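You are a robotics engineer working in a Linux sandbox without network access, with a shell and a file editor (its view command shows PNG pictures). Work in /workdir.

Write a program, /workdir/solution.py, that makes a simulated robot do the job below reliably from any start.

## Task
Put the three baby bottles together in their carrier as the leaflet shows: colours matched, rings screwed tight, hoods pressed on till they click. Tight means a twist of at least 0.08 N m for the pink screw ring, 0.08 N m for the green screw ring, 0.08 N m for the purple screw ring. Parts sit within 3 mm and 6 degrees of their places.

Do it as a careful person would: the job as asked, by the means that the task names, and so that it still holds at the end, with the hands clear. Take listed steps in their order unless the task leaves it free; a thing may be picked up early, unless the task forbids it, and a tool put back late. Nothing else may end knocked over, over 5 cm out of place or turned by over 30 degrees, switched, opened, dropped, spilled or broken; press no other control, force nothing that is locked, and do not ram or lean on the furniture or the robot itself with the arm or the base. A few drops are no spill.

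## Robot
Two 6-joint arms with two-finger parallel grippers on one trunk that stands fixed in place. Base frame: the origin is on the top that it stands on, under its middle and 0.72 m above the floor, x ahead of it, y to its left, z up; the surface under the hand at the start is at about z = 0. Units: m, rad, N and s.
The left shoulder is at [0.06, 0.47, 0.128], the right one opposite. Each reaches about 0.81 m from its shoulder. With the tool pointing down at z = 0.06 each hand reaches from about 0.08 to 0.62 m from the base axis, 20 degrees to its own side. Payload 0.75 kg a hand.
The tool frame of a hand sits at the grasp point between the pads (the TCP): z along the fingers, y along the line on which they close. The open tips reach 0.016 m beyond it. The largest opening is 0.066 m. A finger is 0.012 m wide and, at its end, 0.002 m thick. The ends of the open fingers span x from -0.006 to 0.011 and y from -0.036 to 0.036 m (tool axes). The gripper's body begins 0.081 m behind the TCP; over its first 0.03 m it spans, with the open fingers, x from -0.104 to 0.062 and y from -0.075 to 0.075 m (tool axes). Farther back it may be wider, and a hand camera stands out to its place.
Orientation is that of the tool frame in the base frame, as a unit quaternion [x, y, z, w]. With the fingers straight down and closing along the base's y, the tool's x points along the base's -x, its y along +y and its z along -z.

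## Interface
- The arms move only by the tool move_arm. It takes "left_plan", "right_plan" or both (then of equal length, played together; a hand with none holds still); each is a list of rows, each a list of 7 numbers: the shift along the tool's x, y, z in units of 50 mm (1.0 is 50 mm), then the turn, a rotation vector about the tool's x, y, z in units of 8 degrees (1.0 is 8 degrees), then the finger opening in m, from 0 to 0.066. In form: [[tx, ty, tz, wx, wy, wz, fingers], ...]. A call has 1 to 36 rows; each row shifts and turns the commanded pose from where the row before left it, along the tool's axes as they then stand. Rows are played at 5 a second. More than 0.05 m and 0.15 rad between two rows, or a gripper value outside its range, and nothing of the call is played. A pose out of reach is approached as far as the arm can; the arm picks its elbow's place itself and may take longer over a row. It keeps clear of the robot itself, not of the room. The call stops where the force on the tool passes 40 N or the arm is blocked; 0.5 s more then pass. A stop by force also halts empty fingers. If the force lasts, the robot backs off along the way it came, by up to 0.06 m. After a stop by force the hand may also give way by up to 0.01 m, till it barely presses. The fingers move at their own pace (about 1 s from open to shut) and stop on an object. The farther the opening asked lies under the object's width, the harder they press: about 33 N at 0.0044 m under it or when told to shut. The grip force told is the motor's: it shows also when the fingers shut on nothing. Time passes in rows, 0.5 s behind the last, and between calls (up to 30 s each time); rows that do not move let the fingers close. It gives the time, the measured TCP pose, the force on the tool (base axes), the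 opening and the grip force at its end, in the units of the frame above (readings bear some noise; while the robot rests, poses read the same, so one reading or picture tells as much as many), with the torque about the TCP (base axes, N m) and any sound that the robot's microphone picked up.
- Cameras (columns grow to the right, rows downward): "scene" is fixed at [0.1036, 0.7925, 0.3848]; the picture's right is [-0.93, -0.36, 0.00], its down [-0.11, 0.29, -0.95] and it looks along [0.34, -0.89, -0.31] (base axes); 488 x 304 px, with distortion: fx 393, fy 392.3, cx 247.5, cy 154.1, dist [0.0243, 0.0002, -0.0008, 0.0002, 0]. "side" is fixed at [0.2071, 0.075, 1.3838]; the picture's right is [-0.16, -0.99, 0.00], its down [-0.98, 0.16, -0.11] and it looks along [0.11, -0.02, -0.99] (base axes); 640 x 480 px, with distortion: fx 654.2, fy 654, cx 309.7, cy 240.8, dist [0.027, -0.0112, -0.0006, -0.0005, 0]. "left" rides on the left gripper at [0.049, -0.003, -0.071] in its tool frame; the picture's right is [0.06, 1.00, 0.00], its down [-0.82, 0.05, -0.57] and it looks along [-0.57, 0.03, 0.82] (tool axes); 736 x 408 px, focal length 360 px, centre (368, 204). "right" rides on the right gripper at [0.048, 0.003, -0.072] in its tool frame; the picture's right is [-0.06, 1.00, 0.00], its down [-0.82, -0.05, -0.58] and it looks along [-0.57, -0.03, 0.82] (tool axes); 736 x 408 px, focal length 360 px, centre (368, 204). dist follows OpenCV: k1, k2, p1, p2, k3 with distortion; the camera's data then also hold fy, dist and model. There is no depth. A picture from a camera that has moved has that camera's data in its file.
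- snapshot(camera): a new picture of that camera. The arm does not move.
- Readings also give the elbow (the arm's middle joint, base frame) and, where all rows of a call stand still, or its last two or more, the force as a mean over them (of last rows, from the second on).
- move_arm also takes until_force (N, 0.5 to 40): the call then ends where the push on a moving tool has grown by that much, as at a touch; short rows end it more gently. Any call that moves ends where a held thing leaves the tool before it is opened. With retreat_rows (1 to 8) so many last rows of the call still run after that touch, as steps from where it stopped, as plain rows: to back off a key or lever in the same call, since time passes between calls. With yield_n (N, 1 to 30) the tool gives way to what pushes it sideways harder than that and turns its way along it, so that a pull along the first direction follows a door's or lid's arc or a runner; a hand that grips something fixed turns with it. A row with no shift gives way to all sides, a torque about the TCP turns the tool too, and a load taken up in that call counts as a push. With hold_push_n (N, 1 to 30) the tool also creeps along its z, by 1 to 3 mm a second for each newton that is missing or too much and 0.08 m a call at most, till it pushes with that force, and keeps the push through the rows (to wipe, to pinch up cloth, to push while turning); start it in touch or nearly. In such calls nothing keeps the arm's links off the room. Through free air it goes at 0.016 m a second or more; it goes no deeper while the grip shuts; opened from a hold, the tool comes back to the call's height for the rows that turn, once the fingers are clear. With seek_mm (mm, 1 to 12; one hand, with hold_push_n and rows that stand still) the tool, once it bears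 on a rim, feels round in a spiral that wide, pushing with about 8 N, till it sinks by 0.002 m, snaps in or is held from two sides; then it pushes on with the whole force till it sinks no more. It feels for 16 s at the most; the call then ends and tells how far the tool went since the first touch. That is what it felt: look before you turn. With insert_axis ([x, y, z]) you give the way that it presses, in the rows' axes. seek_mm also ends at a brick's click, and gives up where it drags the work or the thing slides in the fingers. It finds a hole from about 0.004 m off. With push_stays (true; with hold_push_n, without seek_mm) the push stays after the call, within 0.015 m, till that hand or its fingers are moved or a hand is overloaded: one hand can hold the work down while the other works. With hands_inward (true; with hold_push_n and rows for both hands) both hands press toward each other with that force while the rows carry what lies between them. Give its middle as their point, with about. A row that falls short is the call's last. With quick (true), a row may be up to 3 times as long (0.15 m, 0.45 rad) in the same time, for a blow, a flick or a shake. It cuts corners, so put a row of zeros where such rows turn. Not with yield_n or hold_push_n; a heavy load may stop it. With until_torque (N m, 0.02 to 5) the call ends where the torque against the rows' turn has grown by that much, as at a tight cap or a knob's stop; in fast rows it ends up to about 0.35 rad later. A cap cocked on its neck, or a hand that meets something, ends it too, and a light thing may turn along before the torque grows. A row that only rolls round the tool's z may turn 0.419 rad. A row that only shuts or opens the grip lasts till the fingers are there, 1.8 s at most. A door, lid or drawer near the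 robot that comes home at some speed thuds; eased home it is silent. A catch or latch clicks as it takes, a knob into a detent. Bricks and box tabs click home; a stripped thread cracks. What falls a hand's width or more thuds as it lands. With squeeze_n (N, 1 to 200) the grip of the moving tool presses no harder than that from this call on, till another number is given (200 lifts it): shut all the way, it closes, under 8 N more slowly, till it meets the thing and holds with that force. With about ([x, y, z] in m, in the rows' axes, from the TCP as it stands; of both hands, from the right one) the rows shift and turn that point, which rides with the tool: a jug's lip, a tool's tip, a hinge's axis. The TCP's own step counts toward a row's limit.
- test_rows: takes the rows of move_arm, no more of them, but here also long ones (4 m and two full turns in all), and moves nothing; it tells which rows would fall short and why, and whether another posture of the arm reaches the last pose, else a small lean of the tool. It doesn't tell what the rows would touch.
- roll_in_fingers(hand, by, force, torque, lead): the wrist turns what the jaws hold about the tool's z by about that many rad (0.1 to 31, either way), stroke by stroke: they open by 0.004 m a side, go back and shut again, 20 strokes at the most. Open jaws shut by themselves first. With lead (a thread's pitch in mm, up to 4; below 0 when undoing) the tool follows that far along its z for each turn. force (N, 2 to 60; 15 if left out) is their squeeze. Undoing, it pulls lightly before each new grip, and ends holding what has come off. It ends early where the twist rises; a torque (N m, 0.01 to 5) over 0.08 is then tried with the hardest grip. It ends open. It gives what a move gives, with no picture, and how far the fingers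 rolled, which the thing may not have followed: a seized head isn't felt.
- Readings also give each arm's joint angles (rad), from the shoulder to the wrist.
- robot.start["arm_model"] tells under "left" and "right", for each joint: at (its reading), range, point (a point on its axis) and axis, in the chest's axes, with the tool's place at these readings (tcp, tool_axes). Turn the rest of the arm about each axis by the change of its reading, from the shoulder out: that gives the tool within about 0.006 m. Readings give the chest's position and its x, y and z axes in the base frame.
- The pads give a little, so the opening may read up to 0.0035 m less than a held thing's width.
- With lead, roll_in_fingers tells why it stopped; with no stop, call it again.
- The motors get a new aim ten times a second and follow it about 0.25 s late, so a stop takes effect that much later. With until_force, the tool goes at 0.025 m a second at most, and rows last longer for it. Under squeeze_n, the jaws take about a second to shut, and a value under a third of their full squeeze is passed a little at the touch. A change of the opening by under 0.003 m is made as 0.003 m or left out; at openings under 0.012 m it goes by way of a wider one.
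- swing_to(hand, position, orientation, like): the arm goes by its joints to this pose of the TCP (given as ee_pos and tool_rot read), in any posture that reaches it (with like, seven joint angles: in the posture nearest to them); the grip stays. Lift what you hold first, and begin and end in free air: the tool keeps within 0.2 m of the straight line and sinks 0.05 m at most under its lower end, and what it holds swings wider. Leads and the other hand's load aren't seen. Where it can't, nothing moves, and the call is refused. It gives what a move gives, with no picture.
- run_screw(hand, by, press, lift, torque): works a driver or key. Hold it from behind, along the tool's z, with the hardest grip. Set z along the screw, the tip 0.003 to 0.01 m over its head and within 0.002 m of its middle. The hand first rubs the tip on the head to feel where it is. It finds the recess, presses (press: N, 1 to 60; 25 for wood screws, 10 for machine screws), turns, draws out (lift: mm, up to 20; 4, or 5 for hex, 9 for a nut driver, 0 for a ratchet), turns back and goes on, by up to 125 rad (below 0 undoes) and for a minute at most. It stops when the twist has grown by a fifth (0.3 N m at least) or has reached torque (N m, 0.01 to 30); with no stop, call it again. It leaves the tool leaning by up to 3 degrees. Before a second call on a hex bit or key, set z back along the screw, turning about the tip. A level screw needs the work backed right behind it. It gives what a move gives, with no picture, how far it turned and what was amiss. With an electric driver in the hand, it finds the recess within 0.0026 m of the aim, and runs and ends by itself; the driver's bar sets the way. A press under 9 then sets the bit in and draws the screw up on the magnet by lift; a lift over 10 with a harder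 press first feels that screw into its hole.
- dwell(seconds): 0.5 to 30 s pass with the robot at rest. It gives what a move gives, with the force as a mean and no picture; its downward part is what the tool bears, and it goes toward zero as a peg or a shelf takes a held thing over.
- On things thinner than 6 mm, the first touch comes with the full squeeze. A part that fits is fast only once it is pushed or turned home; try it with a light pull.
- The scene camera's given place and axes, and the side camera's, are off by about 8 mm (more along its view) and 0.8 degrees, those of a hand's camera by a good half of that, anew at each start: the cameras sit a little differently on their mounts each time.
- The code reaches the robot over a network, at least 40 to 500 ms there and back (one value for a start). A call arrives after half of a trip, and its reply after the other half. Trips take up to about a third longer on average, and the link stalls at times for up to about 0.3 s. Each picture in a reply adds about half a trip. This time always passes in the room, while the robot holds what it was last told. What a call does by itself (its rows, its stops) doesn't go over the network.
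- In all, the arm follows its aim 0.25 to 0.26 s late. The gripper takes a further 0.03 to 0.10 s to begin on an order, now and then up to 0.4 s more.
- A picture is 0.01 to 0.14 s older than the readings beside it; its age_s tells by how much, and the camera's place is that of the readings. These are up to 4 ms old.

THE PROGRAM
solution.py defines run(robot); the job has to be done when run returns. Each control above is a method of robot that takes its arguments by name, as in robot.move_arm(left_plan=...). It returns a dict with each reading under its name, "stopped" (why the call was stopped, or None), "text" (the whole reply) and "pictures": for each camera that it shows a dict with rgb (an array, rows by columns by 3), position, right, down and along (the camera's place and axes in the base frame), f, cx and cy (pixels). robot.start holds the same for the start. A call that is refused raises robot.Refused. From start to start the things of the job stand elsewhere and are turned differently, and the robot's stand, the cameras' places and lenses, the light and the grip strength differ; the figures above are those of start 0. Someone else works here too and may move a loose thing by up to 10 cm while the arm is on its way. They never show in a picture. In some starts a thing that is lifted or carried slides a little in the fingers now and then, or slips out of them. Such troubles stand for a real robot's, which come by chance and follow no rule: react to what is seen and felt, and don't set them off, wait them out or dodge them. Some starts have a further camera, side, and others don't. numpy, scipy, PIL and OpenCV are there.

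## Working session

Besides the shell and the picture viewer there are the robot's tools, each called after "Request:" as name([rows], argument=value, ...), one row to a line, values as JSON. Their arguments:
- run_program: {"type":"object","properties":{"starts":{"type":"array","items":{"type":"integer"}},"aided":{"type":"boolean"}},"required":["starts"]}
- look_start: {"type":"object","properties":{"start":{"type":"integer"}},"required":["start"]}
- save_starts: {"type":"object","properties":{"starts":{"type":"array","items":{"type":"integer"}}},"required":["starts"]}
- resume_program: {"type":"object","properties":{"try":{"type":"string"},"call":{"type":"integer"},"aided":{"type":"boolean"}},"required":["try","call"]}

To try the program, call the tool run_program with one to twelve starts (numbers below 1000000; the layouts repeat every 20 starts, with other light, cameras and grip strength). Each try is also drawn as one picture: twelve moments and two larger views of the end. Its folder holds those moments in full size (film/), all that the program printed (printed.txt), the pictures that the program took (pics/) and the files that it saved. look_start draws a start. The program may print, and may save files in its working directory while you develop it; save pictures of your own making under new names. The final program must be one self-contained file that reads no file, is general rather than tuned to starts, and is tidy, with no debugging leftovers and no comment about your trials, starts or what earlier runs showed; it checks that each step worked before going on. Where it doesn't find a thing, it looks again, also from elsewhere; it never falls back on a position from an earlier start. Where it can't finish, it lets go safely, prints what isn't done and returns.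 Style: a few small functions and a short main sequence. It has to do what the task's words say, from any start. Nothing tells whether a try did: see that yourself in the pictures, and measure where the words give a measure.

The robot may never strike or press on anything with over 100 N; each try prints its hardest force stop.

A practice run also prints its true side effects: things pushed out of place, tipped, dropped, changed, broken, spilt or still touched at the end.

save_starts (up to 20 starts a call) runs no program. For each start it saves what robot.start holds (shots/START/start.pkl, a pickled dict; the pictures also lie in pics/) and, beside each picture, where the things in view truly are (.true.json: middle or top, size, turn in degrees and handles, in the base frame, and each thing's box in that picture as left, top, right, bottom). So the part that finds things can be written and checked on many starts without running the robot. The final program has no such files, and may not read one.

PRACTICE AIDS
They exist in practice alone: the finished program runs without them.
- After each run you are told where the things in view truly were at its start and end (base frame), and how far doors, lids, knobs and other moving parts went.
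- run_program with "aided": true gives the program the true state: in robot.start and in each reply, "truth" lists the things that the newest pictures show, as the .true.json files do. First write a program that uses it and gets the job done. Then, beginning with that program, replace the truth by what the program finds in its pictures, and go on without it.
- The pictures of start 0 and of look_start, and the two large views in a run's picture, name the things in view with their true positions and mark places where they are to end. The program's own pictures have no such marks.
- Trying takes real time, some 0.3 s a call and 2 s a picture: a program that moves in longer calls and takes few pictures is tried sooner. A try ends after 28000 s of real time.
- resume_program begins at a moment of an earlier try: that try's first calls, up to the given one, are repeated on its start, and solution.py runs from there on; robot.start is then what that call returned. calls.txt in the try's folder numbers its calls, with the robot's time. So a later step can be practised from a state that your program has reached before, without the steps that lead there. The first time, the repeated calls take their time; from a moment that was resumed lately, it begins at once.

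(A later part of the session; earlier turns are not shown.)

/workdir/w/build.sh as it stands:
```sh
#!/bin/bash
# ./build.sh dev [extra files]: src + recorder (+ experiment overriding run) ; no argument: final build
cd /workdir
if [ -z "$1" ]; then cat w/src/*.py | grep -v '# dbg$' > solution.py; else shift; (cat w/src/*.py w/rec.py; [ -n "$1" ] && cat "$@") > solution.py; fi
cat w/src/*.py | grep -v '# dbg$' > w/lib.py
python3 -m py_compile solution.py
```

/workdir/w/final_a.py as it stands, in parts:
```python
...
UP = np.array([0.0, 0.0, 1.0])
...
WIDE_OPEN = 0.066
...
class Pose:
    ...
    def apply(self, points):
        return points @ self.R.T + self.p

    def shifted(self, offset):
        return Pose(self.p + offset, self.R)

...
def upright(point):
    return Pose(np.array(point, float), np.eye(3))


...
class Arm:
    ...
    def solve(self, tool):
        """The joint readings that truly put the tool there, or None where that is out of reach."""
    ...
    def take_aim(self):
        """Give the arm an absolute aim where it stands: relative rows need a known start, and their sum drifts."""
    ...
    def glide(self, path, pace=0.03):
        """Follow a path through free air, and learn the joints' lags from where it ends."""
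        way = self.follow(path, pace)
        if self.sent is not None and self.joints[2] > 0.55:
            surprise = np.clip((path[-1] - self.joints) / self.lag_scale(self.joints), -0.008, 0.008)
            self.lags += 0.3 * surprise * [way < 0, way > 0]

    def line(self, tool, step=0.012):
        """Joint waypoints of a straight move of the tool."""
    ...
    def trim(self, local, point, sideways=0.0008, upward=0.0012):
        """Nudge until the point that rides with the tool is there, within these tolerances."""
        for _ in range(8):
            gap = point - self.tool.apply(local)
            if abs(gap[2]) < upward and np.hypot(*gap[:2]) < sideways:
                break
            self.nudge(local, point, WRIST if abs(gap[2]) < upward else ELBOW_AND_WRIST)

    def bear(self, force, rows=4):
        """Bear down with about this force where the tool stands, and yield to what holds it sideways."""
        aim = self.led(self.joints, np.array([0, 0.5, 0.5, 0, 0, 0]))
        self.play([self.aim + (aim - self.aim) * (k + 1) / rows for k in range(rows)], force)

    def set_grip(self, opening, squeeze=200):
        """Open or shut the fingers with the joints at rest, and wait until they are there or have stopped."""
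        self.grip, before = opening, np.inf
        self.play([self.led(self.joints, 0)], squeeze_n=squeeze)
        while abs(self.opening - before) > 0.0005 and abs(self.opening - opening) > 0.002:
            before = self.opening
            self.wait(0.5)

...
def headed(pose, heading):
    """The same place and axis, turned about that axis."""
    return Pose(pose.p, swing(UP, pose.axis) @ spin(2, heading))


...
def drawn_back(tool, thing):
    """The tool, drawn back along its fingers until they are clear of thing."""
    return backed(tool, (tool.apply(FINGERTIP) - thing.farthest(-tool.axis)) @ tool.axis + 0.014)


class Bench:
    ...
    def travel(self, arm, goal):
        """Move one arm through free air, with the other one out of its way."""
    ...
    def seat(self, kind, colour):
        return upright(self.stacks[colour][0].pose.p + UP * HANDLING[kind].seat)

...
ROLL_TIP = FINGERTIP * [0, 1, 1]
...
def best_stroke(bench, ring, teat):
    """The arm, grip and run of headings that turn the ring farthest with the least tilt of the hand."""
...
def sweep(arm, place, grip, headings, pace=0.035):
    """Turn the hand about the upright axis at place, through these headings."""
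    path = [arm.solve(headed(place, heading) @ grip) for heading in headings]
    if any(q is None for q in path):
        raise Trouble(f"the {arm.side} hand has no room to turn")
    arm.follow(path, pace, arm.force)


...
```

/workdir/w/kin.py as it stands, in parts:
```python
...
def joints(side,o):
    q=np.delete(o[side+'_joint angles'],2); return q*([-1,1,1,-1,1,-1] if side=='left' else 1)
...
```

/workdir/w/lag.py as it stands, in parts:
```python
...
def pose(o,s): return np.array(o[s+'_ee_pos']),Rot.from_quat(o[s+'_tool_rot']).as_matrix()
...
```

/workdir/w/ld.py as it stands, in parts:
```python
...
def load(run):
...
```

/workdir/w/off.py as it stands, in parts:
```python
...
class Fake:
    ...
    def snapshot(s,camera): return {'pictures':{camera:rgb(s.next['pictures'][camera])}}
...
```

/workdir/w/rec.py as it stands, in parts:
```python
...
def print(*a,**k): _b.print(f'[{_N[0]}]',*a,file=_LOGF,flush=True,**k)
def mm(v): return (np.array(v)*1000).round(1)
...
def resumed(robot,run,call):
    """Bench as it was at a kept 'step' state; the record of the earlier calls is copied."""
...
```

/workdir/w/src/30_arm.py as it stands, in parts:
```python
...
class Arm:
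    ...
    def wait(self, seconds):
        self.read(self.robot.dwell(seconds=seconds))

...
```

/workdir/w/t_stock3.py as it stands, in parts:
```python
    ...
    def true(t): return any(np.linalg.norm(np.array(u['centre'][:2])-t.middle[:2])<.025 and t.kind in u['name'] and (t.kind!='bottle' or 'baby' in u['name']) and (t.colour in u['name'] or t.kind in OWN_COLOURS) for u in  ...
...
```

```bash
cd /workdir; cat > /tmp/sheet.py <<'E'
import sys, glob, os, cv2, numpy as np
def pics(run, a, b):
    fs = [(int(os.path.basename(f).split('_')[0]), f) for f in glob.glob(f'runs/{run}/pics/*.png')]
    return [f for k, f in sorted(fs) if a <= k <= b]
rows = []
for spec in sys.argv[2:]:
    run, a, b = spec.split(':')
    fs = pics(run, int(a), int(b))[:4]
    ims = []
    for f in fs:
        im = cv2.resize(cv2.imread(f), (460, 255)); cv2.putText(im, run[4:] + ' ' + os.path.basename(f), (4, 14), 0, 0.5, (0, 255, 255), 1); ims.append(im)
    ims += [np.zeros((255, 460, 3), np.uint8)] * (4 - len(ims))
    rows.append(np.hstack(ims))
cv2.imwrite(sys.argv[1], np.vstack(rows))
E
sed -n 770,800p runs/037_start46/calls.txt | tr '\n' ';'; echo; sed -n 85,112p runs/037_start45/calls.txt | tr '\n' ';'; echo; awk '{print $1,$2,$4}' runs/036_start40/calls.txt | awk 'p=="dwell" && $3=="swing_to" {print} {p=$3}' | tr '\n' ';'
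python3 /tmp/sheet.py /tmp/ev.png 037_start46:775:800 037_start45:88:125 037_start43:170:195 037_start45:995:1015
```

```text
770 1406.0 s move_arm;771 1406.2 s snapshot;772 1407.5 s swing_to;773 1414.4 s move_arm;774 1414.7 s snapshot;775 1419.7 s move_arm;776 1420.7 s swing_to;777 1423.1 s move_arm;778 1423.5 s snapshot;779 1427.1 s swing_to;780 1428.5 s move_arm;781 1428.8 s snapshot;782 1431.2 s move_arm;783 1432.5 s move_arm;784 1434.2 s move_arm;785 1435.6 s dwell;786 1437.2 s move_arm;787 1437.5 s snapshot;788 1440.0 s dwell;789 1441.1 s swing_to;790 1443.3 s move_arm;791 1444.4 s swing_to;792 1449.1 s move_arm;793 1449.5 s snapshot;794 1452.0 s move_arm;795 1453.2 s move_arm;796 1454.4 s move_arm;797 1455.6 s move_arm;798 1457.2 s move_arm;799 1459.2 s move_arm;800 1459.6 s snapshot;
85 158.0 s move_arm;86 159.0 s swing_to;87 161.7 s move_arm;88 162.0 s snapshot;89 163.5 s swing_to;90 165.8 s move_arm;91 166.2 s snapshot;92 168.6 s move_arm;93 169.8 s move_arm;94 171.0 s move_arm;95 172.3 s move_arm;96 173.3 s move_arm;97 174.6 s dwell;98 175.9 s dwell;99 178.3 s move_arm;100 180.1 s dwell;101 181.2 s swing_to;102 183.4 s move_arm;103 184.5 s swing_to;104 190.7 s move_arm;105 191.1 s snapshot;106 192.9 s move_arm;107 194.2 s move_arm;108 195.4 s move_arm;109 196.7 s move_arm;110 197.9 s move_arm;111 199.2 s move_arm;112 200.4 s move_arm;
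312 455.8 swing_to;925 1402.5 swing_to;1285 1942.8 swing_to;1290 1951.6 swing_to;
```

View /tmp/ev.png

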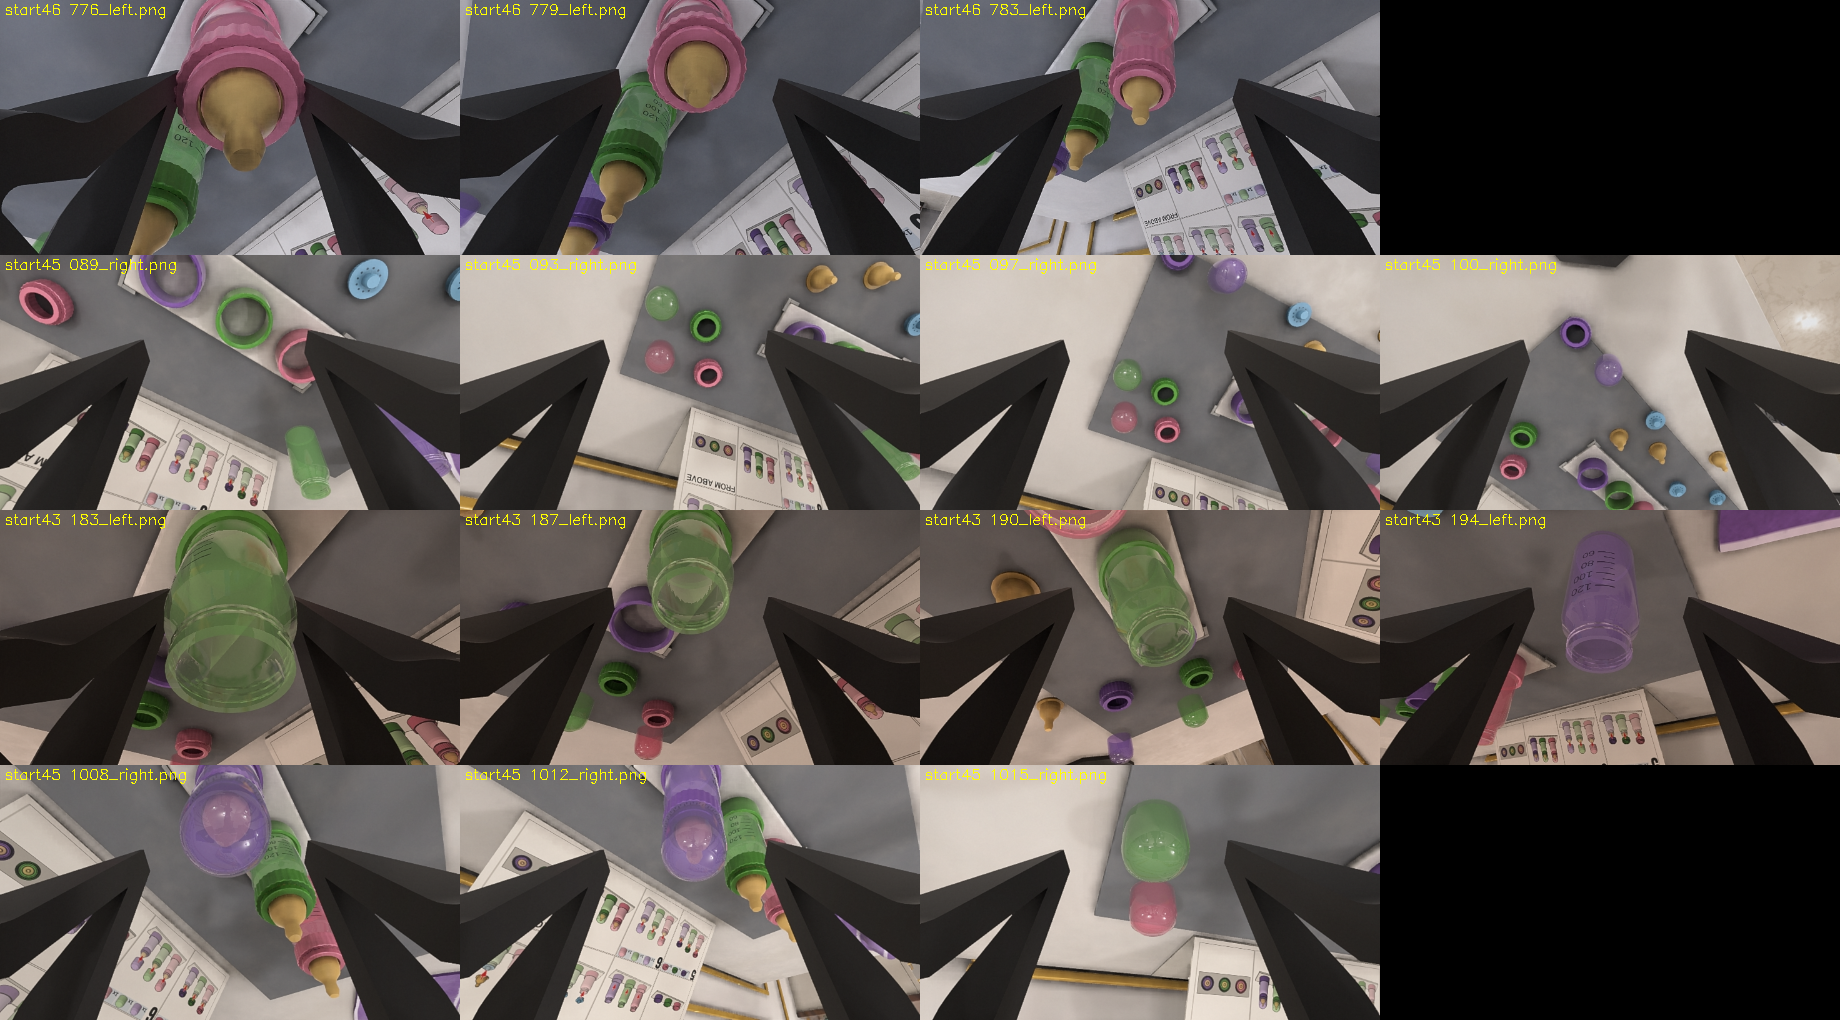

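```bash
cd /workdir; cat > /tmp/sheet.py <<'E'
import sys, glob, os, cv2, numpy as np
def pics(run):
    fs = sorted((int(os.path.basename(f).split('_')[0]), f) for f in glob.glob(f'runs/{run}/pics/*.png'))
    fs = [f for k, f in fs if k > 0]
    calls = [int(l.split()[0]) for l in open(f'runs/{run}/calls.txt') if 'snapshot' in l]
    print(run, len(fs), len(calls))
    return list(zip(calls, fs))
rows = []
for spec in sys.argv[2:]:
    run, a = spec.split(':')
    fs = [(c, f) for c, f in pics(run) if c >= int(a)][:4]
    ims = []
    for c, f in fs:
        im = cv2.resize(cv2.imread(f), (460, 255)); cv2.putText(im, f'{run[4:]} call {c} ' + os.path.basename(f), (4, 14), 0, 0.5, (0, 255, 255), 1); ims.append(im)
    ims += [np.zeros((255, 460, 3), np.uint8)] * (4 - len(ims))
    rows.append(np.hstack(ims))
cv2.imwrite(sys.argv[1], np.vstack(rows))
E
python3 /tmp/sheet.py /tmp/ev.png 037_start46:778 037_start45:91 037_start43:165 036_start40:895; sed -n 165,190p runs/037_start43/calls.txt | tr '\n' ';'
```

```text
037_start46 193 193
037_start45 204 204
037_start43 185 185
036_start40 221 221
165 267.4 s snapshot;166 270.6 s swing_to;167 272.4 s move_arm;168 272.6 s snapshot;169 275.2 s move_arm;170 276.3 s move_arm;171 277.5 s move_arm;172 278.9 s move_arm;173 280.0 s move_arm;174 281.2 s move_arm;175 282.4 s dwell;176 284.2 s move_arm;177 285.9 s dwell;178 286.9 s swing_to;179 289.1 s move_arm;180 290.1 s swing_to;181 296.1 s move_arm;182 296.3 s snapshot;183 298.6 s move_arm;184 300.1 s move_arm;185 301.3 s move_arm;186 302.5 s move_arm;187 303.7 s move_arm;188 304.9 s move_arm;189 306.2 s move_arm;190 307.5 s move_arm;
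```

View /tmp/ev.png

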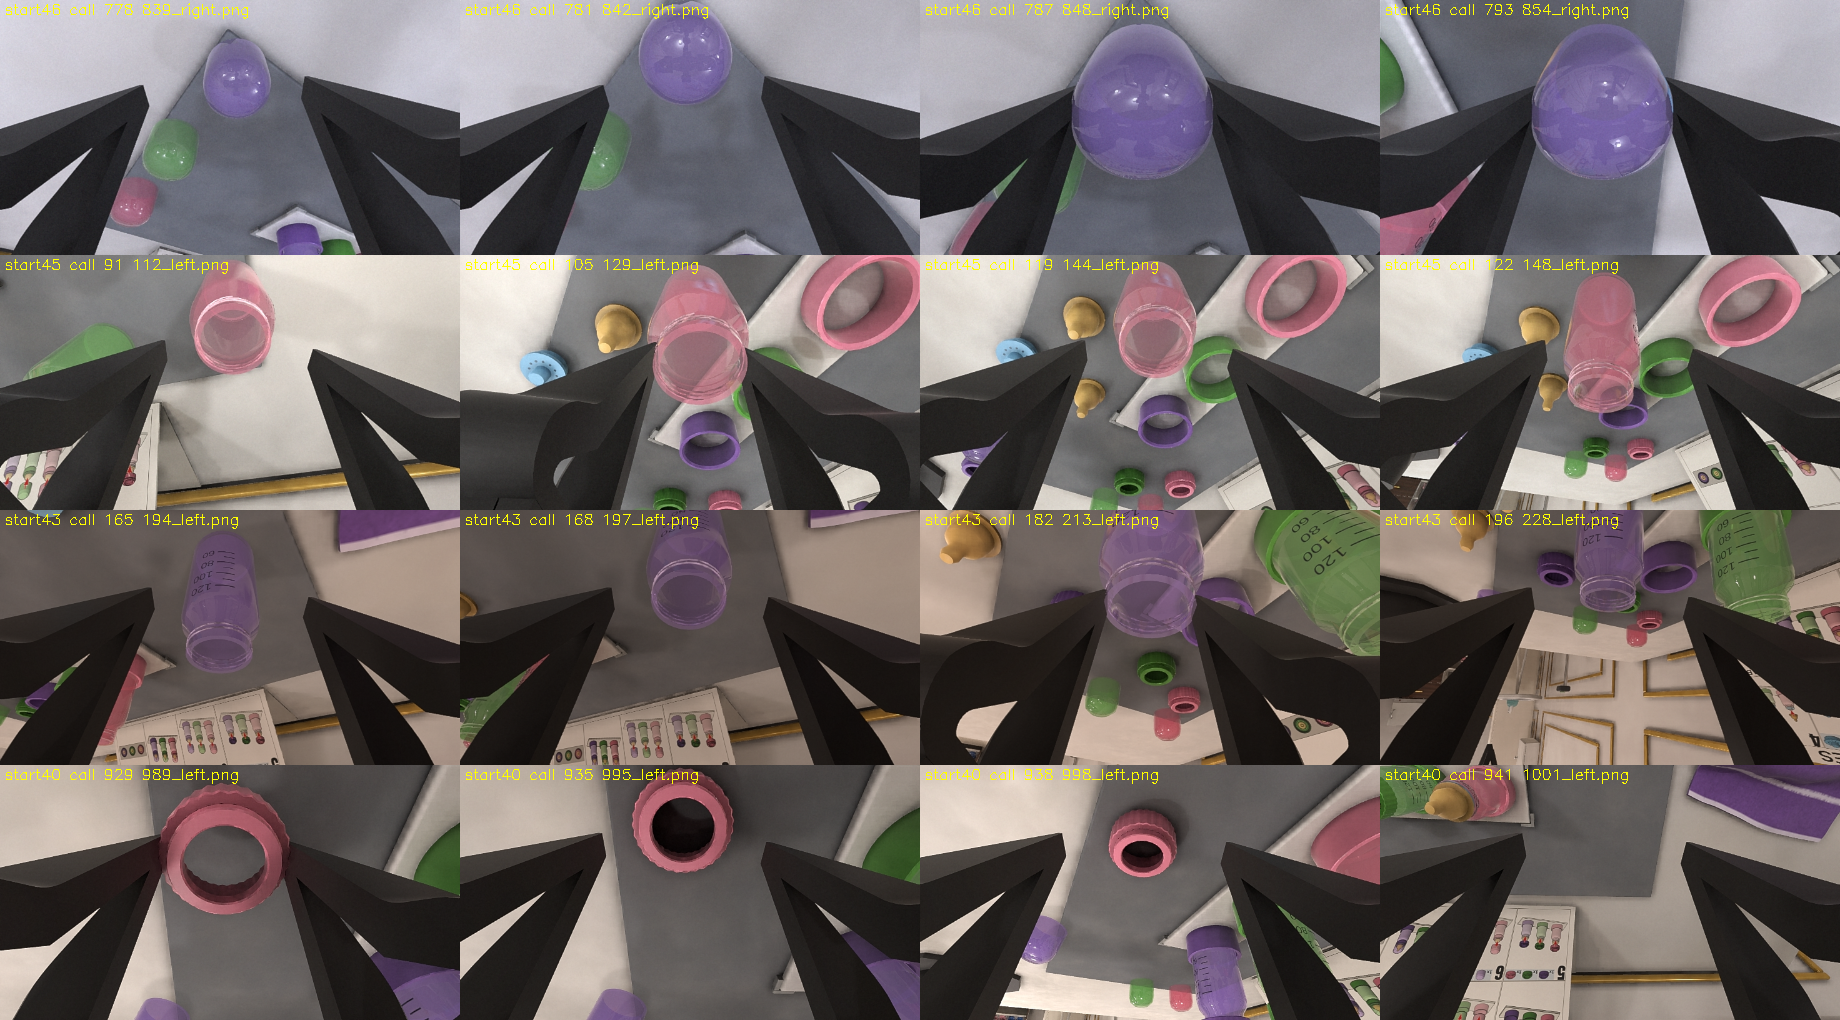

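```bash
cd /workdir; echo; cat w/sc.py; python3 w/sc.py 035 2>&1 | tail -40 | cut -c1-220
```

```text
import re,glob,sys
for f in sorted(glob.glob(f'/workdir/runs/{sys.argv[1]}*/log.txt')):
    cur=None; out=[]
    for l in open(f):
        if 'SCREW' in l:
            cur=dict(h=' '.join(l.split()[2:]),z=[],t=[],zz=[]); out.append(cur)
        m=re.search(r'turn (\d+) \[([^\]]*)\] (\S+)',l)
        if m: cur['zz'].append(float(m[2].split()[2])); cur['t'].append(float(m[3])); cur['F']=m[1]
        if 'stroke' in l: cur['z'].append(min(cur['zz'])); cur['zz']=[]; cur['deg']=l.split()[2]
    for c in out: print(f.split('/')[3][4:],c['h'],c.get('deg'),c.get('F'),'minz',[round(z) for z in c['z']],'last',c['t'][-6:])
start30 right 0.0 19 810 20 minz [-1, -2, -2] last [0.03, 0.03, 0.1, 0.15, 0.23, 0.2]
start30 right 6.0 7 630 20 minz [0, 0, 1, -2, 1, -3, -1] last [0.04, 0.0, 0.1, 0.15, 0.14, 0.15]
start30 left 0.0 19 810 20 minz [-2, -4, -3] last [0.02, 0.06, 0.08, 0.23, 0.15, 0.17]
start31 left 9.0 7 630 16 minz [-4, -11, -2, -4, -3, -4, -3] last [-0.01, 0.02, 0.09, 0.2, 0.11, 0.13]
start31 left 0.0 19 810 20 minz [-3, -5, -2] last [0.03, 0.0, 0.05, 0.16, 0.17, 0.19]
start31 left 0.0 19 810 20 minz [-2, -8, -1] last [0.03, 0.06, 0.1, 0.23, 0.24, 0.19]
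start32 right 0.0 19 810 20 minz [-2, -6, -8] last [0.05, 0.02, 0.05, 0.2, 0.2, 0.09]
start32 right 6.0 7 630 20 minz [-4, -7, -5, -4, -2, -4, -4] last [0.03, 0.03, 0.08, 0.16, 0.16, 0.17]
start32 left 0.0 19 810 20 minz [-3, -6, -4] last [0.05, 0.06, 0.13, 0.17, 0.11, 0.15]
start33 right 0.0 19 810 20 minz [-2, -4, -2] last [0.03, 0.03, 0.08, 0.16, 0.11, 0.13]
start33 right 6.0 7 630 20 minz [-4, -2, -1, 0, -3, -4, -2] last [0.07, 0.03, 0.11, 0.18, 0.17, 0.19]
start33 left 0.0 19 810 20 minz [-4, -3, 1] last [0.04, 0.04, 0.1, 0.21, 0.17, 0.17]
start34 right 0.0 19 810 20 minz [-3, -3, -2] last [-0.01, 0.02, 0.1, 0.22, 0.15, 0.14]
start34 right 6.0 7 630 20 minz [-2, -3, 1, -4, -2, -4, -9] last [0.03, 0.02, 0.11, 0.26, 0.1, 0.23]
start34 left 0.0 19 810 20 minz [-4, -2, -3] last [-0.01, -0.0, 0.06, 0.16, 0.19, 0.16]
start35 right 0.0 19 810 20 minz [-3, -4, -4] last [0.0, 0.01, 0.09, 0.16, 0.19, 0.13]
start35 right 6.0 5 720 20 minz [0, -2, -1, -3, -2, 0, -1, 0, -1, -8, -5, -4] last [0.08, 0.05, 0.28, 0.18, 0.1, 0.14]
start35 left 0.0 19 810 20 minz [-4, -4, -5] last [0.02, 0.0, 0.11, 0.13, 0.15, 0.21]
```

```bash
cd /workdir; cat w/rec.py; grep -n "dbg" w/src/*.py | cut -c1-220; ls w
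```

```text
import pickle as _pk, builtins as _b, time, re, traceback
np.set_printoptions(precision=2, suppress=True, linewidth=200)
_N=[0]
class _Rec:
    def __init__(s,robot):
        s._r=robot; s.Refused=robot.Refused; s.start=robot.start; s._f=open('rec.pkl','wb'); s._put('start',{},robot.start)
    def _put(s,name,kw,o):
        o=dict(o); o['pictures']={c:{k:v for k,v in p.items() if k!='rgb'} for c,p in o.get('pictures',{}).items()}
        _pk.dump((name,kw,o),s._f); s._f.flush()
        extra=[l for l in o.get('text','').split('\n') if not re.match(r'(time_s|left[_ ]|right[_ ]|chest)',l)]
        if name not in ('start','snapshot') and extra: print('   TEXT',name,' | '.join(extra)[:400])
    def __getattr__(s,name):
        fn=getattr(s._r,name)
        def call(**kw):
            o=fn(**kw); _N[0]+=1; s._put(name,kw,o); return o
        return call
_LOGF=open('log.txt','w'); _STF=open('state.pkl','wb')
def print(*a,**k): _b.print(f'[{_N[0]}]',*a,file=_LOGF,flush=True,**k)
def mm(v): return (np.array(v)*1000).round(1)
def deg(a,b=UP): return round(float(np.degrees(angle_between(a,b))),1)
def tup(t): return (t.kind,t.colour,t.pose.p,t.pose.R,None if t.hold is None else (t.hold.p,t.hold.R),t.squash)
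def keep(tag,bench,thing=None,views=()):
    _pk.dump(dict(tag=tag,call=_N[0],thing=thing and tup(thing),loose=[tup(t) for t in bench.loose],stacks={c:[tup(t) for t in s] for c,s in bench.stacks.items()},carrier=bench.carrier,
      arms=[dict(calibration=a.calibration,lags=a.lags,aim=a.aim,sent=a.sent,force=a.force,grip=a.grip,given=(a.given_mount.p,a.given_mount.R),shoulder=a.shoulder,held=a.held and tup(a.held)) for a in bench.arms],busy=bench.busy and bench.busy.side,views=[v.call for v in views]),_STF); _STF.flush()

def _loads(f):
    f=open(f,'rb'); out=[]
    while True:
        try: out.append(_pk.load(f))
        except EOFError: return out
def untup(t): return Thing(t[0],t[1],Pose(t[2],t[3]),None if t[4] is None else Pose(*t[4]),*t[5:])
def resumed(robot,run,call):
    """Bench as it was at a kept 'step' state; the record of the earlier calls is copied."""
    R=_loads(f'/workdir/runs/{run}/rec.pkl')[:call+1]; st=[s for s in _loads(f'/workdir/runs/{run}/state.pkl') if s['call']==call and s['tag']=='step'][-1]
    rec=_Rec(robot); rec._f=open('rec.pkl','wb'); rec.start=R[0][2]
    for r in R: _pk.dump(r,rec._f)
    _N[0]=call; b=Bench(rec); b.carrier=st['carrier']; b.floor=MAT_TOP
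    b.loose=[untup(t) for t in st['loose']]; b.stacks={c:[untup(t) for t in s] for c,s in st['stacks'].items()}
    last=next(r[2] for r in R[::-1] if r[0] not in ('snapshot','test_rows'))
    for a,d in zip(b.arms,st['arms']):
        a.calibration,a.lags,a.aim,a.grip=d['calibration'],d['lags'],d['aim'],d['grip']; a.sent=d.get('sent',d['aim']); a.force=d.get('force',0); a.read(last)
        a.held=d['held'] and untup(d['held'])
        if st['busy']==a.side: b.busy=a
    return b
w/src/20_vision.py:31:        self.call = _N[0]  # dbg
w/src/60_skills.py:39:    print("calibrated", len(views), len(on_sockets), residual, mm(place), [mm(a.calibration) for a in bench.arms])  # dbg
w/src/60_skills.py:61:            print("on stack", thing.name, round(found[-1][0], 2), mm(thing.pose.p))  # dbg
w/src/60_skills.py:78:                print("found", thing.name, round(score, 2), mm(thing.middle), deg(thing.pose.axis), fallen)  # dbg
w/src/60_skills.py:80:    print("missing", wanted)  # dbg
w/src/60_skills.py:81:    keep("stock", bench, None, views)  # dbg
w/src/60_skills.py:92:        print("stray", top.name, mm(strays[0].middle))  # dbg
w/src/60_skills.py:137:    print("  locate", thing.name, round(best[0], 2), mm(thing.pose.p), "moved", mm(thing.pose.p - before.p), deg(thing.pose.axis))  # dbg
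w/src/60_skills.py:138:    keep("locate", bench, thing, views)  # dbg
w/src/70_handle.py:17:    print("  hold", thing.name, round(score, 2), mm(arm.opening), mm(hold.p - thing.hold.p), deg(hold.axis, thing.hold.axis))  # dbg
w/src/70_handle.py:18:    keep("hold", bench, thing, [view])  # dbg
w/src/70_handle.py:30:    print("  at grip", mm(tool.inverse().apply(arm.tool.apply(FINGERTIP)) - FINGERTIP), deg(tool.axis, arm.tool.axis), mm(arm.opening))  # dbg
w/src/70_handle.py:47:    print("  gripped", mm(arm.opening), arm.reply[f"{arm.side}_grip_force"])  # dbg
w/src/70_handle.py:66:    before = top.pose.p  # dbg
w/src/70_handle.py:71:    print("  stack", top.name, round(score, 2), mm(top.pose.p - before))  # dbg
w/src/70_handle.py:72:    keep("stack", bench, top, [view])  # dbg
w/src/70_handle.py:110:    print("  lowered", mm(foot_gap(arm, tool)), deg((arm.tool @ arm.held.hold).axis))  # dbg
w/src/70_handle.py:122:        print("    peck", mm(foot_gap(arm, tool)))  # dbg
w/src/70_handle.py:128:            print("    peck", "UP", mm(foot_gap(arm, tool))[2:])  # dbg
w/src/70_handle.py:138:        print("    push", arm.force, mm(foot_gap(arm, tool)), arm.reply[f"{arm.side}_contact_force"])  # dbg
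w/src/70_handle.py:186:    print("  SEAT", thing.name, colour, mm([np.hypot(*gap[:2]), gap[2]]), deg(thing.pose.axis))  # dbg
w/src/70_handle.py:241:        print("    turn", force, mm(arm.tool.apply(ROLL_TIP) - tip), round(twists[-1], 2), arm.reply[f"{arm.side}_contact_force"], mm(arm.opening), arm.reply[f"{arm.side}_grip_force"])  # dbg
w/src/70_handle.py:256:    print("SCREW", arm.side, deg(grip.axis, -UP), len(headings))  # dbg
w/src/70_handle.py:268:        print("  stroke", round(np.degrees(turned)), np.array(frictions))  # dbg
w/src/70_handle.py:281:    print("PRESS", arm.side, _)  # dbg
w/src/70_handle.py:290:        print("    press", force, mm(arm.tool.apply(FINGERTIP) - top), arm.reply[f"{arm.side}_contact_force"])  # dbg
w/src/80_job.py:23:        print("CARRY", thing.name, "to", colour, arm.side, tilt, "direct" if goal is place else mm(goal.p))  # dbg
w/src/80_job.py:34:    keep("step", bench)  # dbg
w/src/80_job.py:67:                    keep("step", bench)  # dbg
w/src/80_job.py:85:    robot = _Rec(robot)  # dbg
w/src/80_job.py:92:    except Exception: print(traceback.format_exc())  # dbg
a.png
base.py
build.sh
dr.py
dr2.py
e1.py
e2.py
e3.py
ed.py
final_a.py
fing.py
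fitkin.py
geo.py
jt.py
kin.py
lag.py
ld.py
lib.py
mont.py
mounts.pkl
mounts2.pkl
off.py
ov.py
pk.sh
plot.py
pnp.py
prof.py
rec.py
sc.py
scene0.png
scene1.png
shape.py
side0.png
side1.png
side2.png
side3.png
sol_023.py
src
src_026
src_030
src_034
src_035
t.py
t_cal.py
t_hold.py
t_loc.py
t_plan.py
t_stock.py
t_stock2.py
t_stock3.py
t_stock4.py
tr.py
truth.py
vis0.py
x1.py
x2.py
x3.py
x4.py
x5.py
x6.py
x_drop.py
x_fric.py
x_right.py
x_survey.py
x_valve.py
xs.py
```

```bash
cd /workdir; cat w/x_fric.py | head -40; python3 - <<'E'
import pickle
for run in ('035_start30','035_start31','035_start33'):
    f=open(f'runs/{run}/state.pkl','rb'); out=[]
    try:
        while True:
            s=pickle.load(f)
            if s['tag']=='step' and all(len(v)==5 for v in s['stacks'].values()): out.append((s['call'],[a['held'] is None for a in s['arms']]))
    except EOFError: pass
    print(run,out)
E
sed -n 25,40p w/src/80_job.py; sed -n 58,100p w/src/80_job.py
```

```text
def run(robot):
    robot=_Rec(robot)
    arms=[Arm(robot,'left'),Arm(robot,'right')]
    for a in arms: a.take_aim()
    def park(a):
        p=np.array([.25,np.sign(a.shoulder[1])*.40,.27]); a.glide([a.solve(Pose(p,a.attitude(p,5)))])
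    park(arms[1]); a=arms[0]; out=[]
    for p,tilt in (([.385,.0,.17],20),([.3,.25,.2],0)):
        p=np.array(p); q=a.solve(Pose(p,a.attitude(p,tilt))); a.glide([q]); base=a.aim.copy()
        seq=list(range(0,45,3))+list(range(45,-45,-3))+list(range(-45,1,3))
        for s in seq:
            a.play([base+s/1000]*2); out.append((0,a.aim.copy(),a.joints.copy(),a.reply['left_contact_force']))
        a.read(robot.dwell(seconds=5)); out.append((1,a.aim.copy(),a.joints.copy(),a.reply['left_contact_force']))
        for s in list(np.arange(0,12,.75)):
            a.play([base+s/1000]); out.append((2,a.aim.copy(),a.joints.copy(),a.reply['left_contact_force']))
        a.read(robot.dwell(seconds=5)); out.append((1,a.aim.copy(),a.joints.copy(),a.reply['left_contact_force']))
    _pk.dump(out,open('fric.pkl','wb'))
035_start30 [(816, [True, True]), (846, [True, True])]
035_start31 [(771, [True, True]), (806, [True, True])]
035_start33 [(900, [True, True]), (932, [True, True])]
        pick(bench, arm, thing, tilt, views)
        if goal is place:
            insert(bench, arm, colour)
        else:
            set_down(bench, arm, goal)
        bench.setbacks.pop()
        views = []
    else:
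        raise Trouble(f"the {thing.name} does not sit right")
    keep("step", bench)  # dbg
    if thing.kind == "ring":
        screw_on(bench, thing, colour)
    if thing.kind == "hood" and not bench.has_clicked(colour):
        press_on(bench, thing, colour)
    bench.loose.remove(thing)
    bench.stacks[colour].append(thing)
    """Fit the parts in the leaflet's order. After a step that did not work, free the hand and look at everything anew."""
    lost = False
    for attempt in range(16):
        try:
            if lost:
                free_hand(bench, bench.busy)
                look_again(bench, (0, 30, -30)[attempt % 3])
            for kind in HANDLING:
                while bench.lacking(kind):
                    keep("step", bench)  # dbg
                    fit_part(bench, *bench.next_part(kind))
            return
        except (Trouble, bench.robot.Refused) as trouble:
            print(f"Trying again, as {trouble}.")
            lost = True


def stand_clear(bench):
    for arm in sorted(bench.arms, key=lambda arm: arm is not bench.busy):
        for step in (free_hand, Bench.park):
            try:
                step(bench, arm)
            except (Trouble, bench.robot.Refused) as trouble:
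                print(f"While standing clear, {trouble}.")


def run(robot):
    robot = _Rec(robot)  # dbg
    bench = Bench(robot)
    try:
        take_stock(bench, learn_arms(bench))
        assemble(bench)
    except (Trouble, robot.Refused) as trouble:
        print(f"Giving up, as {trouble}.")
    except Exception: print(traceback.format_exc())  # dbg
    stand_clear(bench)
    missing = [f"{kind} of the {colour} bottle" for kind in HANDLING for colour in bench.lacking(kind)]
    print("Not done: " + ", ".join(missing) if missing else "All three bottles are together.")
```

```bash
cd /workdir; cat > w/x_undo.py <<'E'

def run(robot):
    bench = resumed(robot, '035_start33', 900)
    for colour in ('purple', 'green', 'pink'):
        ring, teat = bench.stacks[colour][-1], bench.stacks[colour][-2]
        ring.pose = upright(np.r_[ring.pose.p[:2], bench.seat("ring", colour).p[2]])
        arm, grip, headings = best_stroke(bench, ring, teat)
        mid = headings.mean()
        back = mid + np.radians(np.r_[np.arange(-40, -10, 2), np.arange(-10, 41, 5)])
        tool = headed(ring.pose, back[0]) @ grip
        bench.travel(arm, arm.solve(drawn_back(tool, teat)))
        arm.glide(arm.line(tool), 0.012)
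        for gripped in (False, True):
            arm.take_aim()
            sweep(arm, ring.pose, grip, [back[0] - 0.1, back[0]])
            tip = (ring.pose @ grip).apply(ROLL_TIP)
            arm.trim(ROLL_TIP, tip, 0.0012, 0.002)
            if gripped:
                arm.set_grip(0); arm.bear(20)
            out = []
            for h in back[1:]:
                sweep(arm, ring.pose.shifted(UP * (arm.tool.apply(ROLL_TIP) - tip)[2]), grip, [h], 0.025)
                out.append((round(float(np.degrees(arm.joints[5])), 1), round(float(-arm.twist), 2)))
            print('UNDO', colour, arm.side, 'gripped' if gripped else 'open', [t for _, t in out])
            print('   j6', [a for a, _ in out])
            if gripped:
                arm.bear(0); arm.set_grip(WIDE_OPEN)
        arm.glide(arm.line(drawn_back(arm.tool, teat)), 0.015)
E
w/build.sh dev w/x_undo.py; md5sum w/final_a.py
```

```text
af81fb3f53e44e13aed55b4358b77471  w/final_a.py
```

Request:
resume_program(try="035_start33", call=900)

```text
start 33: the program ran to its end; ended at 1691 s after 193 calls; force stops 0; side effects: none; picture: runs/038_start33/film.png
truly, at the start (base frame, m): pink baby bottle middle [0.428, 0.3, 0.06], turned -117.0 degrees; air valve middle [0.208, 0.121, 0.021], turned -135.0 degrees; rubber teat middle [0.253, 0.035, 0.029], turned -22.0 degrees; green baby bottle middle [0.521, 0.316, 0.06], turned -21.0 degrees; air valve middle [0.265, 0.244, 0.021], turned 89.0 degrees; rubber teat middle [0.138, -0.087, 0.021], turned -74.0 degrees; purple baby bottle middle [0.485, 0.202, 0.06], turned -142.0 degrees; air valve middle [0.213, 0.252, 0.021], turned -1.0 degrees; rubber teat middle [0.267, -0.088, 0.029], turned -161.0 degrees; pink screw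 ring middle [0.522, -0.237, 0.02], turned 101.0 degrees; pink bottle hood middle [0.5, -0.305, 0.031], turned -87.0 degrees; green screw ring middle [0.422, -0.225, 0.02], turned 139.0 degrees; green bottle hood middle [0.354, -0.349, 0.031], turned -82.0 degrees; purple screw ring middle [0.125, -0.215, 0.012], turned -140.0 degrees; purple bottle hood middle [0.307, -0.221, 0.031], turned -80.0 degrees; bottle carrier middle [0.385, -0.01, 0.026], turned -90.0 degrees
truly, at the end (base frame, m): pink baby bottle middle [0.384, 0.078, 0.068], turned 99.0 degrees; air valve middle [0.383, -0.099, 0.122], turned 75.0 degrees; rubber teat middle [0.383, 0.078, 0.144], turned -96.0 degrees; green baby bottle middle [0.384, -0.01, 0.068], turned -122.0 degrees; air valve middle [0.384, -0.01, 0.122], turned 18.0 degrees; rubber teat middle [0.383, -0.099, 0.144], turned 139.0 degrees; purple baby bottle middle [0.384, -0.098, 0.068], turned 44.0 degrees; air valve middle [0.384, 0.078, 0.122], turned -133.0 degrees; rubber teat middle [0.383, -0.01, 0.144], turned -97.0 degrees; pink screw ring middle [0.384, 0.078, 0.121], turned -138.0 degrees; pink bottle hood middle [0.5, -0.305, 0.031], turned -87.0 degrees; green screw ring middle [0.384, -0.01, 0.121], turned -20.0 degrees; green bottle hood middle [0.354, -0.349, 0.031], turned -82.0 degrees; purple screw ring middle [0.384, -0.098, 0.121], turned -27.0 degrees; purple bottle hood middle [0.307, -0.221, 0.031], turned -80.0 degrees; bottle carrier middle [0.384, -0.01, 0.026], turned -90.0 degrees
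```

```bash
cd /workdir; cp w/final_a.py solution.py; md5sum solution.py; grep -E "UNDO|j6" runs/038_start33/log.txt | cut -c1-330
```

```text
af81fb3f53e44e13aed55b4358b77471  solution.py
[931] UNDO purple right open [0.13, 0.13, 0.11, 0.12, 0.14, 0.1, 0.08, 0.12, 0.14, 0.13, 0.13, 0.09, 0.12, 0.1, 0.12, 0.12, 0.09, 0.12, 0.11, 0.12, 0.13, 0.11, 0.11, 0.13, 0.14]
[931]    j6 [41.3, 38.8, 37.3, 35.2, 33.3, 30.9, 29.2, 27.3, 25.2, 22.9, 21.2, 19.0, 17.3, 14.9, 13.1, 8.2, 3.2, -1.8, -6.9, -12.2, -17.2, -22.0, -27.1, -31.9, -37.0]
[962] UNDO purple right gripped [0.12, 0.19, 0.16, 0.23, 0.18, 0.21, 0.17, 0.2, 0.14, 0.18, 0.22, 0.18, 0.15, 0.15, 0.17, 0.18, 0.2, 0.13, 0.15, 0.12, 0.14, 0.13, 0.14, 0.16, 0.16]
[962]    j6 [41.1, 39.3, 37.2, 35.2, 32.9, 31.4, 28.9, 27.3, 24.9, 23.2, 21.6, 19.2, 17.5, 15.4, 12.9, 8.1, 3.2, -2.0, -6.9, -11.9, -16.7, -21.6, -26.8, -32.1, -37.0]
[995] UNDO green right open [0.13, 0.11, 0.15, 0.11, 0.12, 0.11, 0.13, 0.11, 0.14, 0.1, 0.13, 0.09, 0.09, 0.12, 0.11, 0.07, 0.08, 0.1, 0.1, 0.1, 0.11, 0.12, 0.1, 0.09, 0.11]
[995]    j6 [42.4, 40.2, 38.0, 36.0, 34.2, 31.8, 30.0, 27.9, 25.9, 23.8, 21.8, 19.6, 17.7, 15.4, 13.6, 8.2, 3.1, -2.4, -7.6, -12.4, -17.7, -22.8, -28.2, -33.3, -38.3]
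[1025] UNDO green right gripped [0.13, 0.13, 0.21, 0.21, 0.16, 0.17, 0.19, 0.16, 0.21, 0.24, 0.18, 0.13, 0.16, 0.18, 0.14, 0.15, 0.19, 0.12, 0.14, 0.11, 0.1, 0.12, 0.12, 0.11, 0.16]
[1025]    j6 [42.3, 40.5, 38.5, 36.4, 34.2, 32.1, 30.1, 28.0, 25.9, 24.1, 21.7, 19.5, 17.8, 15.6, 13.4, 8.3, 3.0, -2.2, -7.4, -12.6, -17.7, -22.9, -27.9, -33.1, -38.3]
[1059] UNDO pink left open [0.04, 0.07, 0.07, 0.07, 0.11, 0.11, 0.1, 0.07, 0.12, 0.08, 0.05, 0.1, 0.08, 0.08, 0.11, 0.1, 0.11, 0.13, 0.09, 0.12, 0.11, 0.06, 0.08, 0.11, 0.06]
[1059]    j6 [36.6, 34.8, 33.1, 30.8, 29.0, 27.0, 24.8, 23.0, 21.3, 18.8, 17.0, 15.1, 13.1, 11.2, 9.2, 4.1, -0.7, -5.8, -11.0, -16.1, -21.3, -26.0, -31.1, -36.0, -41.1]
[1090] UNDO pink left gripped [0.18, 0.2, 0.15, 0.17, 0.2, 0.12, 0.17, 0.18, 0.19, 0.17, 0.21, 0.17, 0.19, 0.19, 0.17, 0.13, 0.14, 0.1, 0.1, 0.11, 0.15, 0.12, 0.12, 0.13, 0.1]
[1090]    j6 [37.1, 35.0, 33.2, 31.3, 28.9, 27.1, 24.9, 23.2, 20.9, 19.2, 17.0, 15.2, 12.8, 11.2, 8.8, 4.1, -1.2, -5.9, -11.0, -15.9, -20.9, -25.9, -31.0, -35.8, -41.0]
```

```bash
cd /workdir; cat w/truth.py | head -30; ls shots | head -3; python3 -c "
import json,glob
f=sorted(glob.glob('shots/*/pics/*scene.true.json'))[0]; d=json.load(open(f)); print(type(d)); print(json.dumps(d)[:900])"; grep -n "truth" w/x*.py | head
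```

```text
import json,glob,numpy as np
def truth(i):
    T=[]
    for f in glob.glob(f'/workdir/shots/{i}/pics/*.true.json'):
        for t in json.load(open(f))['things']:
            if not any(t['name']==u['name'] and np.allclose(t['centre'],u['centre']) for u in T): T.append(t)
    return sorted(T,key=lambda t:t['name'].split()[-1]+t['name'])
if __name__=='__main__':
  for i in range(20):
    T=truth(i)
    print(i,len(T),' | '.join(f"{t['name'][:2]}{t['name'].split()[-1][:3]} {t['centre'][0]*1000:.0f},{t['centre'][1]*1000:.0f},{t['centre'][2]*1000:.0f}"+(f" T{t['tilt']}" if t['tilt'] else '')+(f" y{t['yaw']}" if 'carrier' in t['name'] else '') for t in T))
  print({(t['name'],tuple(t['size'])) for i in range(20) for t in truth(i)})
0
1
10
<class 'dict'>
{"time_s": 0.0, "things": [{"name": "pink baby bottle", "centre": [0.378, 0.329, 0.06], "size": [0.052, 0.052, 0.104], "yaw": 96.0, "tilt": 0, "foot_top_z": [0.008, 0.112], "box": [173, 212, 208, 285]}, {"name": "air valve", "centre": [0.29, 0.102, 0.021], "size": [0.038, 0.038, 0.025], "yaw": -95.0, "tilt": 0, "foot_top_z": [0.008, 0.033], "box": [273, 210, 292, 225]}, {"name": "rubber teat", "centre": [0.188, -0.073, 0.025], "size": [0.038, 0.037, 0.041], "yaw": 162.0, "tilt": 16, "foot_top_z": [-0.001, 0.051], "box": [334, 182, 350, 201]}, {"name": "green baby bottle", "centre": [0.508, 0.31, 0.06], "size": [0.052, 0.052, 0.104], "yaw": -66.0, "tilt": 0, "foot_top_z": [0.008, 0.112], "box": [111, 196, 147, 262]}, {"name": "air valve", "centre": [0.134, 0.166, 0.013], "size": [0.038, 0.038, 0.025], "yaw": -31.0, "tilt": 0, "foot_top_z": [0.0, 0.025], "box": [346, 243, 369, 261]}, {"nam
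w/x6.py:9:            T=robot.snapshot(camera='right')['truth']; T=T['things'] if isinstance(T,dict) else T
w/x_drop.py:21:                print('DROPPED',thing.name,[(t['name'],t['centre'],t['tilt']) for t in bench.robot.snapshot(camera=arm.side).get('truth',[]) if kind in t['name']])
w/xs.py:7:    o=robot.snapshot(camera=camera); T=o.get('truth',[]); T=T['things'] if isinstance(T,dict) else T
```

```bash
cd /workdir; cat > w/x_undo.py <<'E'

def run(robot):
    bench = resumed(robot, '035_start33', 900)
    data = []
    for colour in ('purple',):
        ring, teat = bench.stacks[colour][-1], bench.stacks[colour][-2]
        ring.pose = upright(np.r_[ring.pose.p[:2], bench.seat("ring", colour).p[2]])
        arm, grip, headings = best_stroke(bench, ring, teat)
        mid = headings.mean()
        tool = headed(ring.pose, mid) @ grip
        bench.travel(arm, arm.solve(drawn_back(tool, teat)))
        arm.glide(arm.line(tool), 0.012)
        tip = tool.apply(ROLL_TIP)
        def yaws(o):
            T = o.get('truth', []); T = T['things'] if isinstance(T, dict) else T
            return [next((t['yaw'] for t in T if colour in t['name'] and k in t['name']), None) for k in ('ring', 'baby')]
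        def go(tag, angles, snap):
            for i, a in enumerate(angles):
                sweep(arm, ring.pose.shifted(UP * (arm.tool.apply(ROLL_TIP) - tip)[2]), grip, [mid + np.radians(a)], 0.025)
                tw = [arm.twist]
                for _ in range(2):
                    arm.wait(0.5); tw.append(arm.twist)
                y = yaws(bench.robot.snapshot(camera='side')) if snap else None
                lag = 10.4 * (arm.sent[5] - arm.joints[5])
                data.append((tag, a, tw, lag, y))
                print('MAP', tag, a, np.round(tw, 2), round(np.mean(tw), 3), 'lag', round(lag, 3), y, mm(arm.tool.apply(ROLL_TIP) - tip)[2], arm.reply[f'{arm.side}_contact_force'][2])
        arm.take_aim()
        go('open+', range(10, 60, 10), False)
        go('open-', range(40, -10, -10), False)
        print('YAW', yaws(bench.robot.snapshot(camera='side')))
        arm.trim(ROLL_TIP, tip, 0.0012, 0.002)
        arm.set_grip(0); arm.bear(20)
        go('undo', [2, 4, 6, 10, 15, 20, 25, 30, 40, 50, 60, 70, 80, 90], True)
        go('tight', range(80, -50, -10), True)
        arm.bear(26)
        go('tight26', range(-50, -80, -10), True)
        arm.bear(32)
        go('tight32', range(-80, -110, -10), True)
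        go('undo32', [-98, -96, -94, -90, -85, -80, -70, -60, -50, -40, -30, -20, -10, 0], True)
        arm.bear(0); arm.set_grip(WIDE_OPEN)
        arm.glide(arm.line(drawn_back(arm.tool, teat)), 0.015)
E
ls runs/035_start33/pics/000*; w/build.sh dev w/x_undo.py
```

```text
runs/035_start33/pics/000_left.json
runs/035_start33/pics/000_left.png
runs/035_start33/pics/000_right.json
runs/035_start33/pics/000_right.png
runs/035_start33/pics/000_scene.json
runs/035_start33/pics/000_scene.png
runs/035_start33/pics/000_side.json
runs/035_start33/pics/000_side.png
```

Request:
resume_program(try="035_start33", call=900, aided=true)

```text
start 33: the program ran to its end; ended at 1690 s after 234 calls; force stops 0; side effects: none; picture: runs/039_start33/film.png
truly, at the start (base frame, m): pink baby bottle middle [0.428, 0.3, 0.06], turned -117.0 degrees; air valve middle [0.208, 0.121, 0.021], turned -135.0 degrees; rubber teat middle [0.253, 0.035, 0.029], turned -22.0 degrees; green baby bottle middle [0.521, 0.316, 0.06], turned -21.0 degrees; air valve middle [0.265, 0.244, 0.021], turned 89.0 degrees; rubber teat middle [0.138, -0.087, 0.021], turned -74.0 degrees; purple baby bottle middle [0.485, 0.202, 0.06], turned -142.0 degrees; air valve middle [0.213, 0.252, 0.021], turned -1.0 degrees; rubber teat middle [0.267, -0.088, 0.029], turned -161.0 degrees; pink screw ring middle [0.522, -0.237, 0.02], turned 101.0 degrees; pink bottle hood middle [0.5, -0.305, 0.031], turned -87.0 degrees; green screw ring middle [0.422, -0.225, 0.02], turned 139.0 degrees; green bottle hood middle [0.354, -0.349, 0.031], turned -82.0 degrees; purple screw ring middle [0.125, -0.215, 0.012], turned -140.0 degrees; purple bottle hood middle [0.307, -0.221, 0.031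], turned -80.0 degrees; bottle carrier middle [0.385, -0.01, 0.026], turned -90.0 degrees
truly, at the end (base frame, m): pink baby bottle middle [0.384, 0.078, 0.068], turned 82.0 degrees; rubber teat middle [0.383, 0.078, 0.144], turned -112.0 degrees; green baby bottle middle [0.384, -0.011, 0.068], turned -141.0 degrees; rubber teat middle [0.383, -0.097, 0.144], turned 38.0 degrees; purple baby bottle middle [0.383, -0.098, 0.068], turned -58.0 degrees; rubber teat middle [0.384, -0.01, 0.144], turned -116.0 degrees; pink screw ring middle [0.384, 0.078, 0.121], turned 142.0 degrees; pink bottle hood middle [0.5, -0.305, 0.031], turned -87.0 degrees; green screw ring middle [0.384, -0.011, 0.121], turned -100.0 degrees; green bottle hood middle [0.354, -0.349, 0.031], turned -82.0 degrees; purple screw ring middle [0.383, -0.098, 0.122], turned -104.0 degrees; purple bottle hood middle [0.307, -0.221, 0.031], turned -80.0 degrees; bottle carrier middle [0.384, -0.01, 0.026], turned -90.0 degrees; grey work board middle [0.385, -0.01, 0.007], turned -90.0 degrees; purple towel middle [0.309, 0.54, 0.013], its own corners [[0.376, 0.369, 0.007], [0.442, 0.632, 0.003], [0.211, 0.708, 0.005], [0.175, 0.452, 0.003]], 53% lying open; baby bottle leaflet middle [0.679, -0.005, 0.133], turned -90.0 degrees
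```

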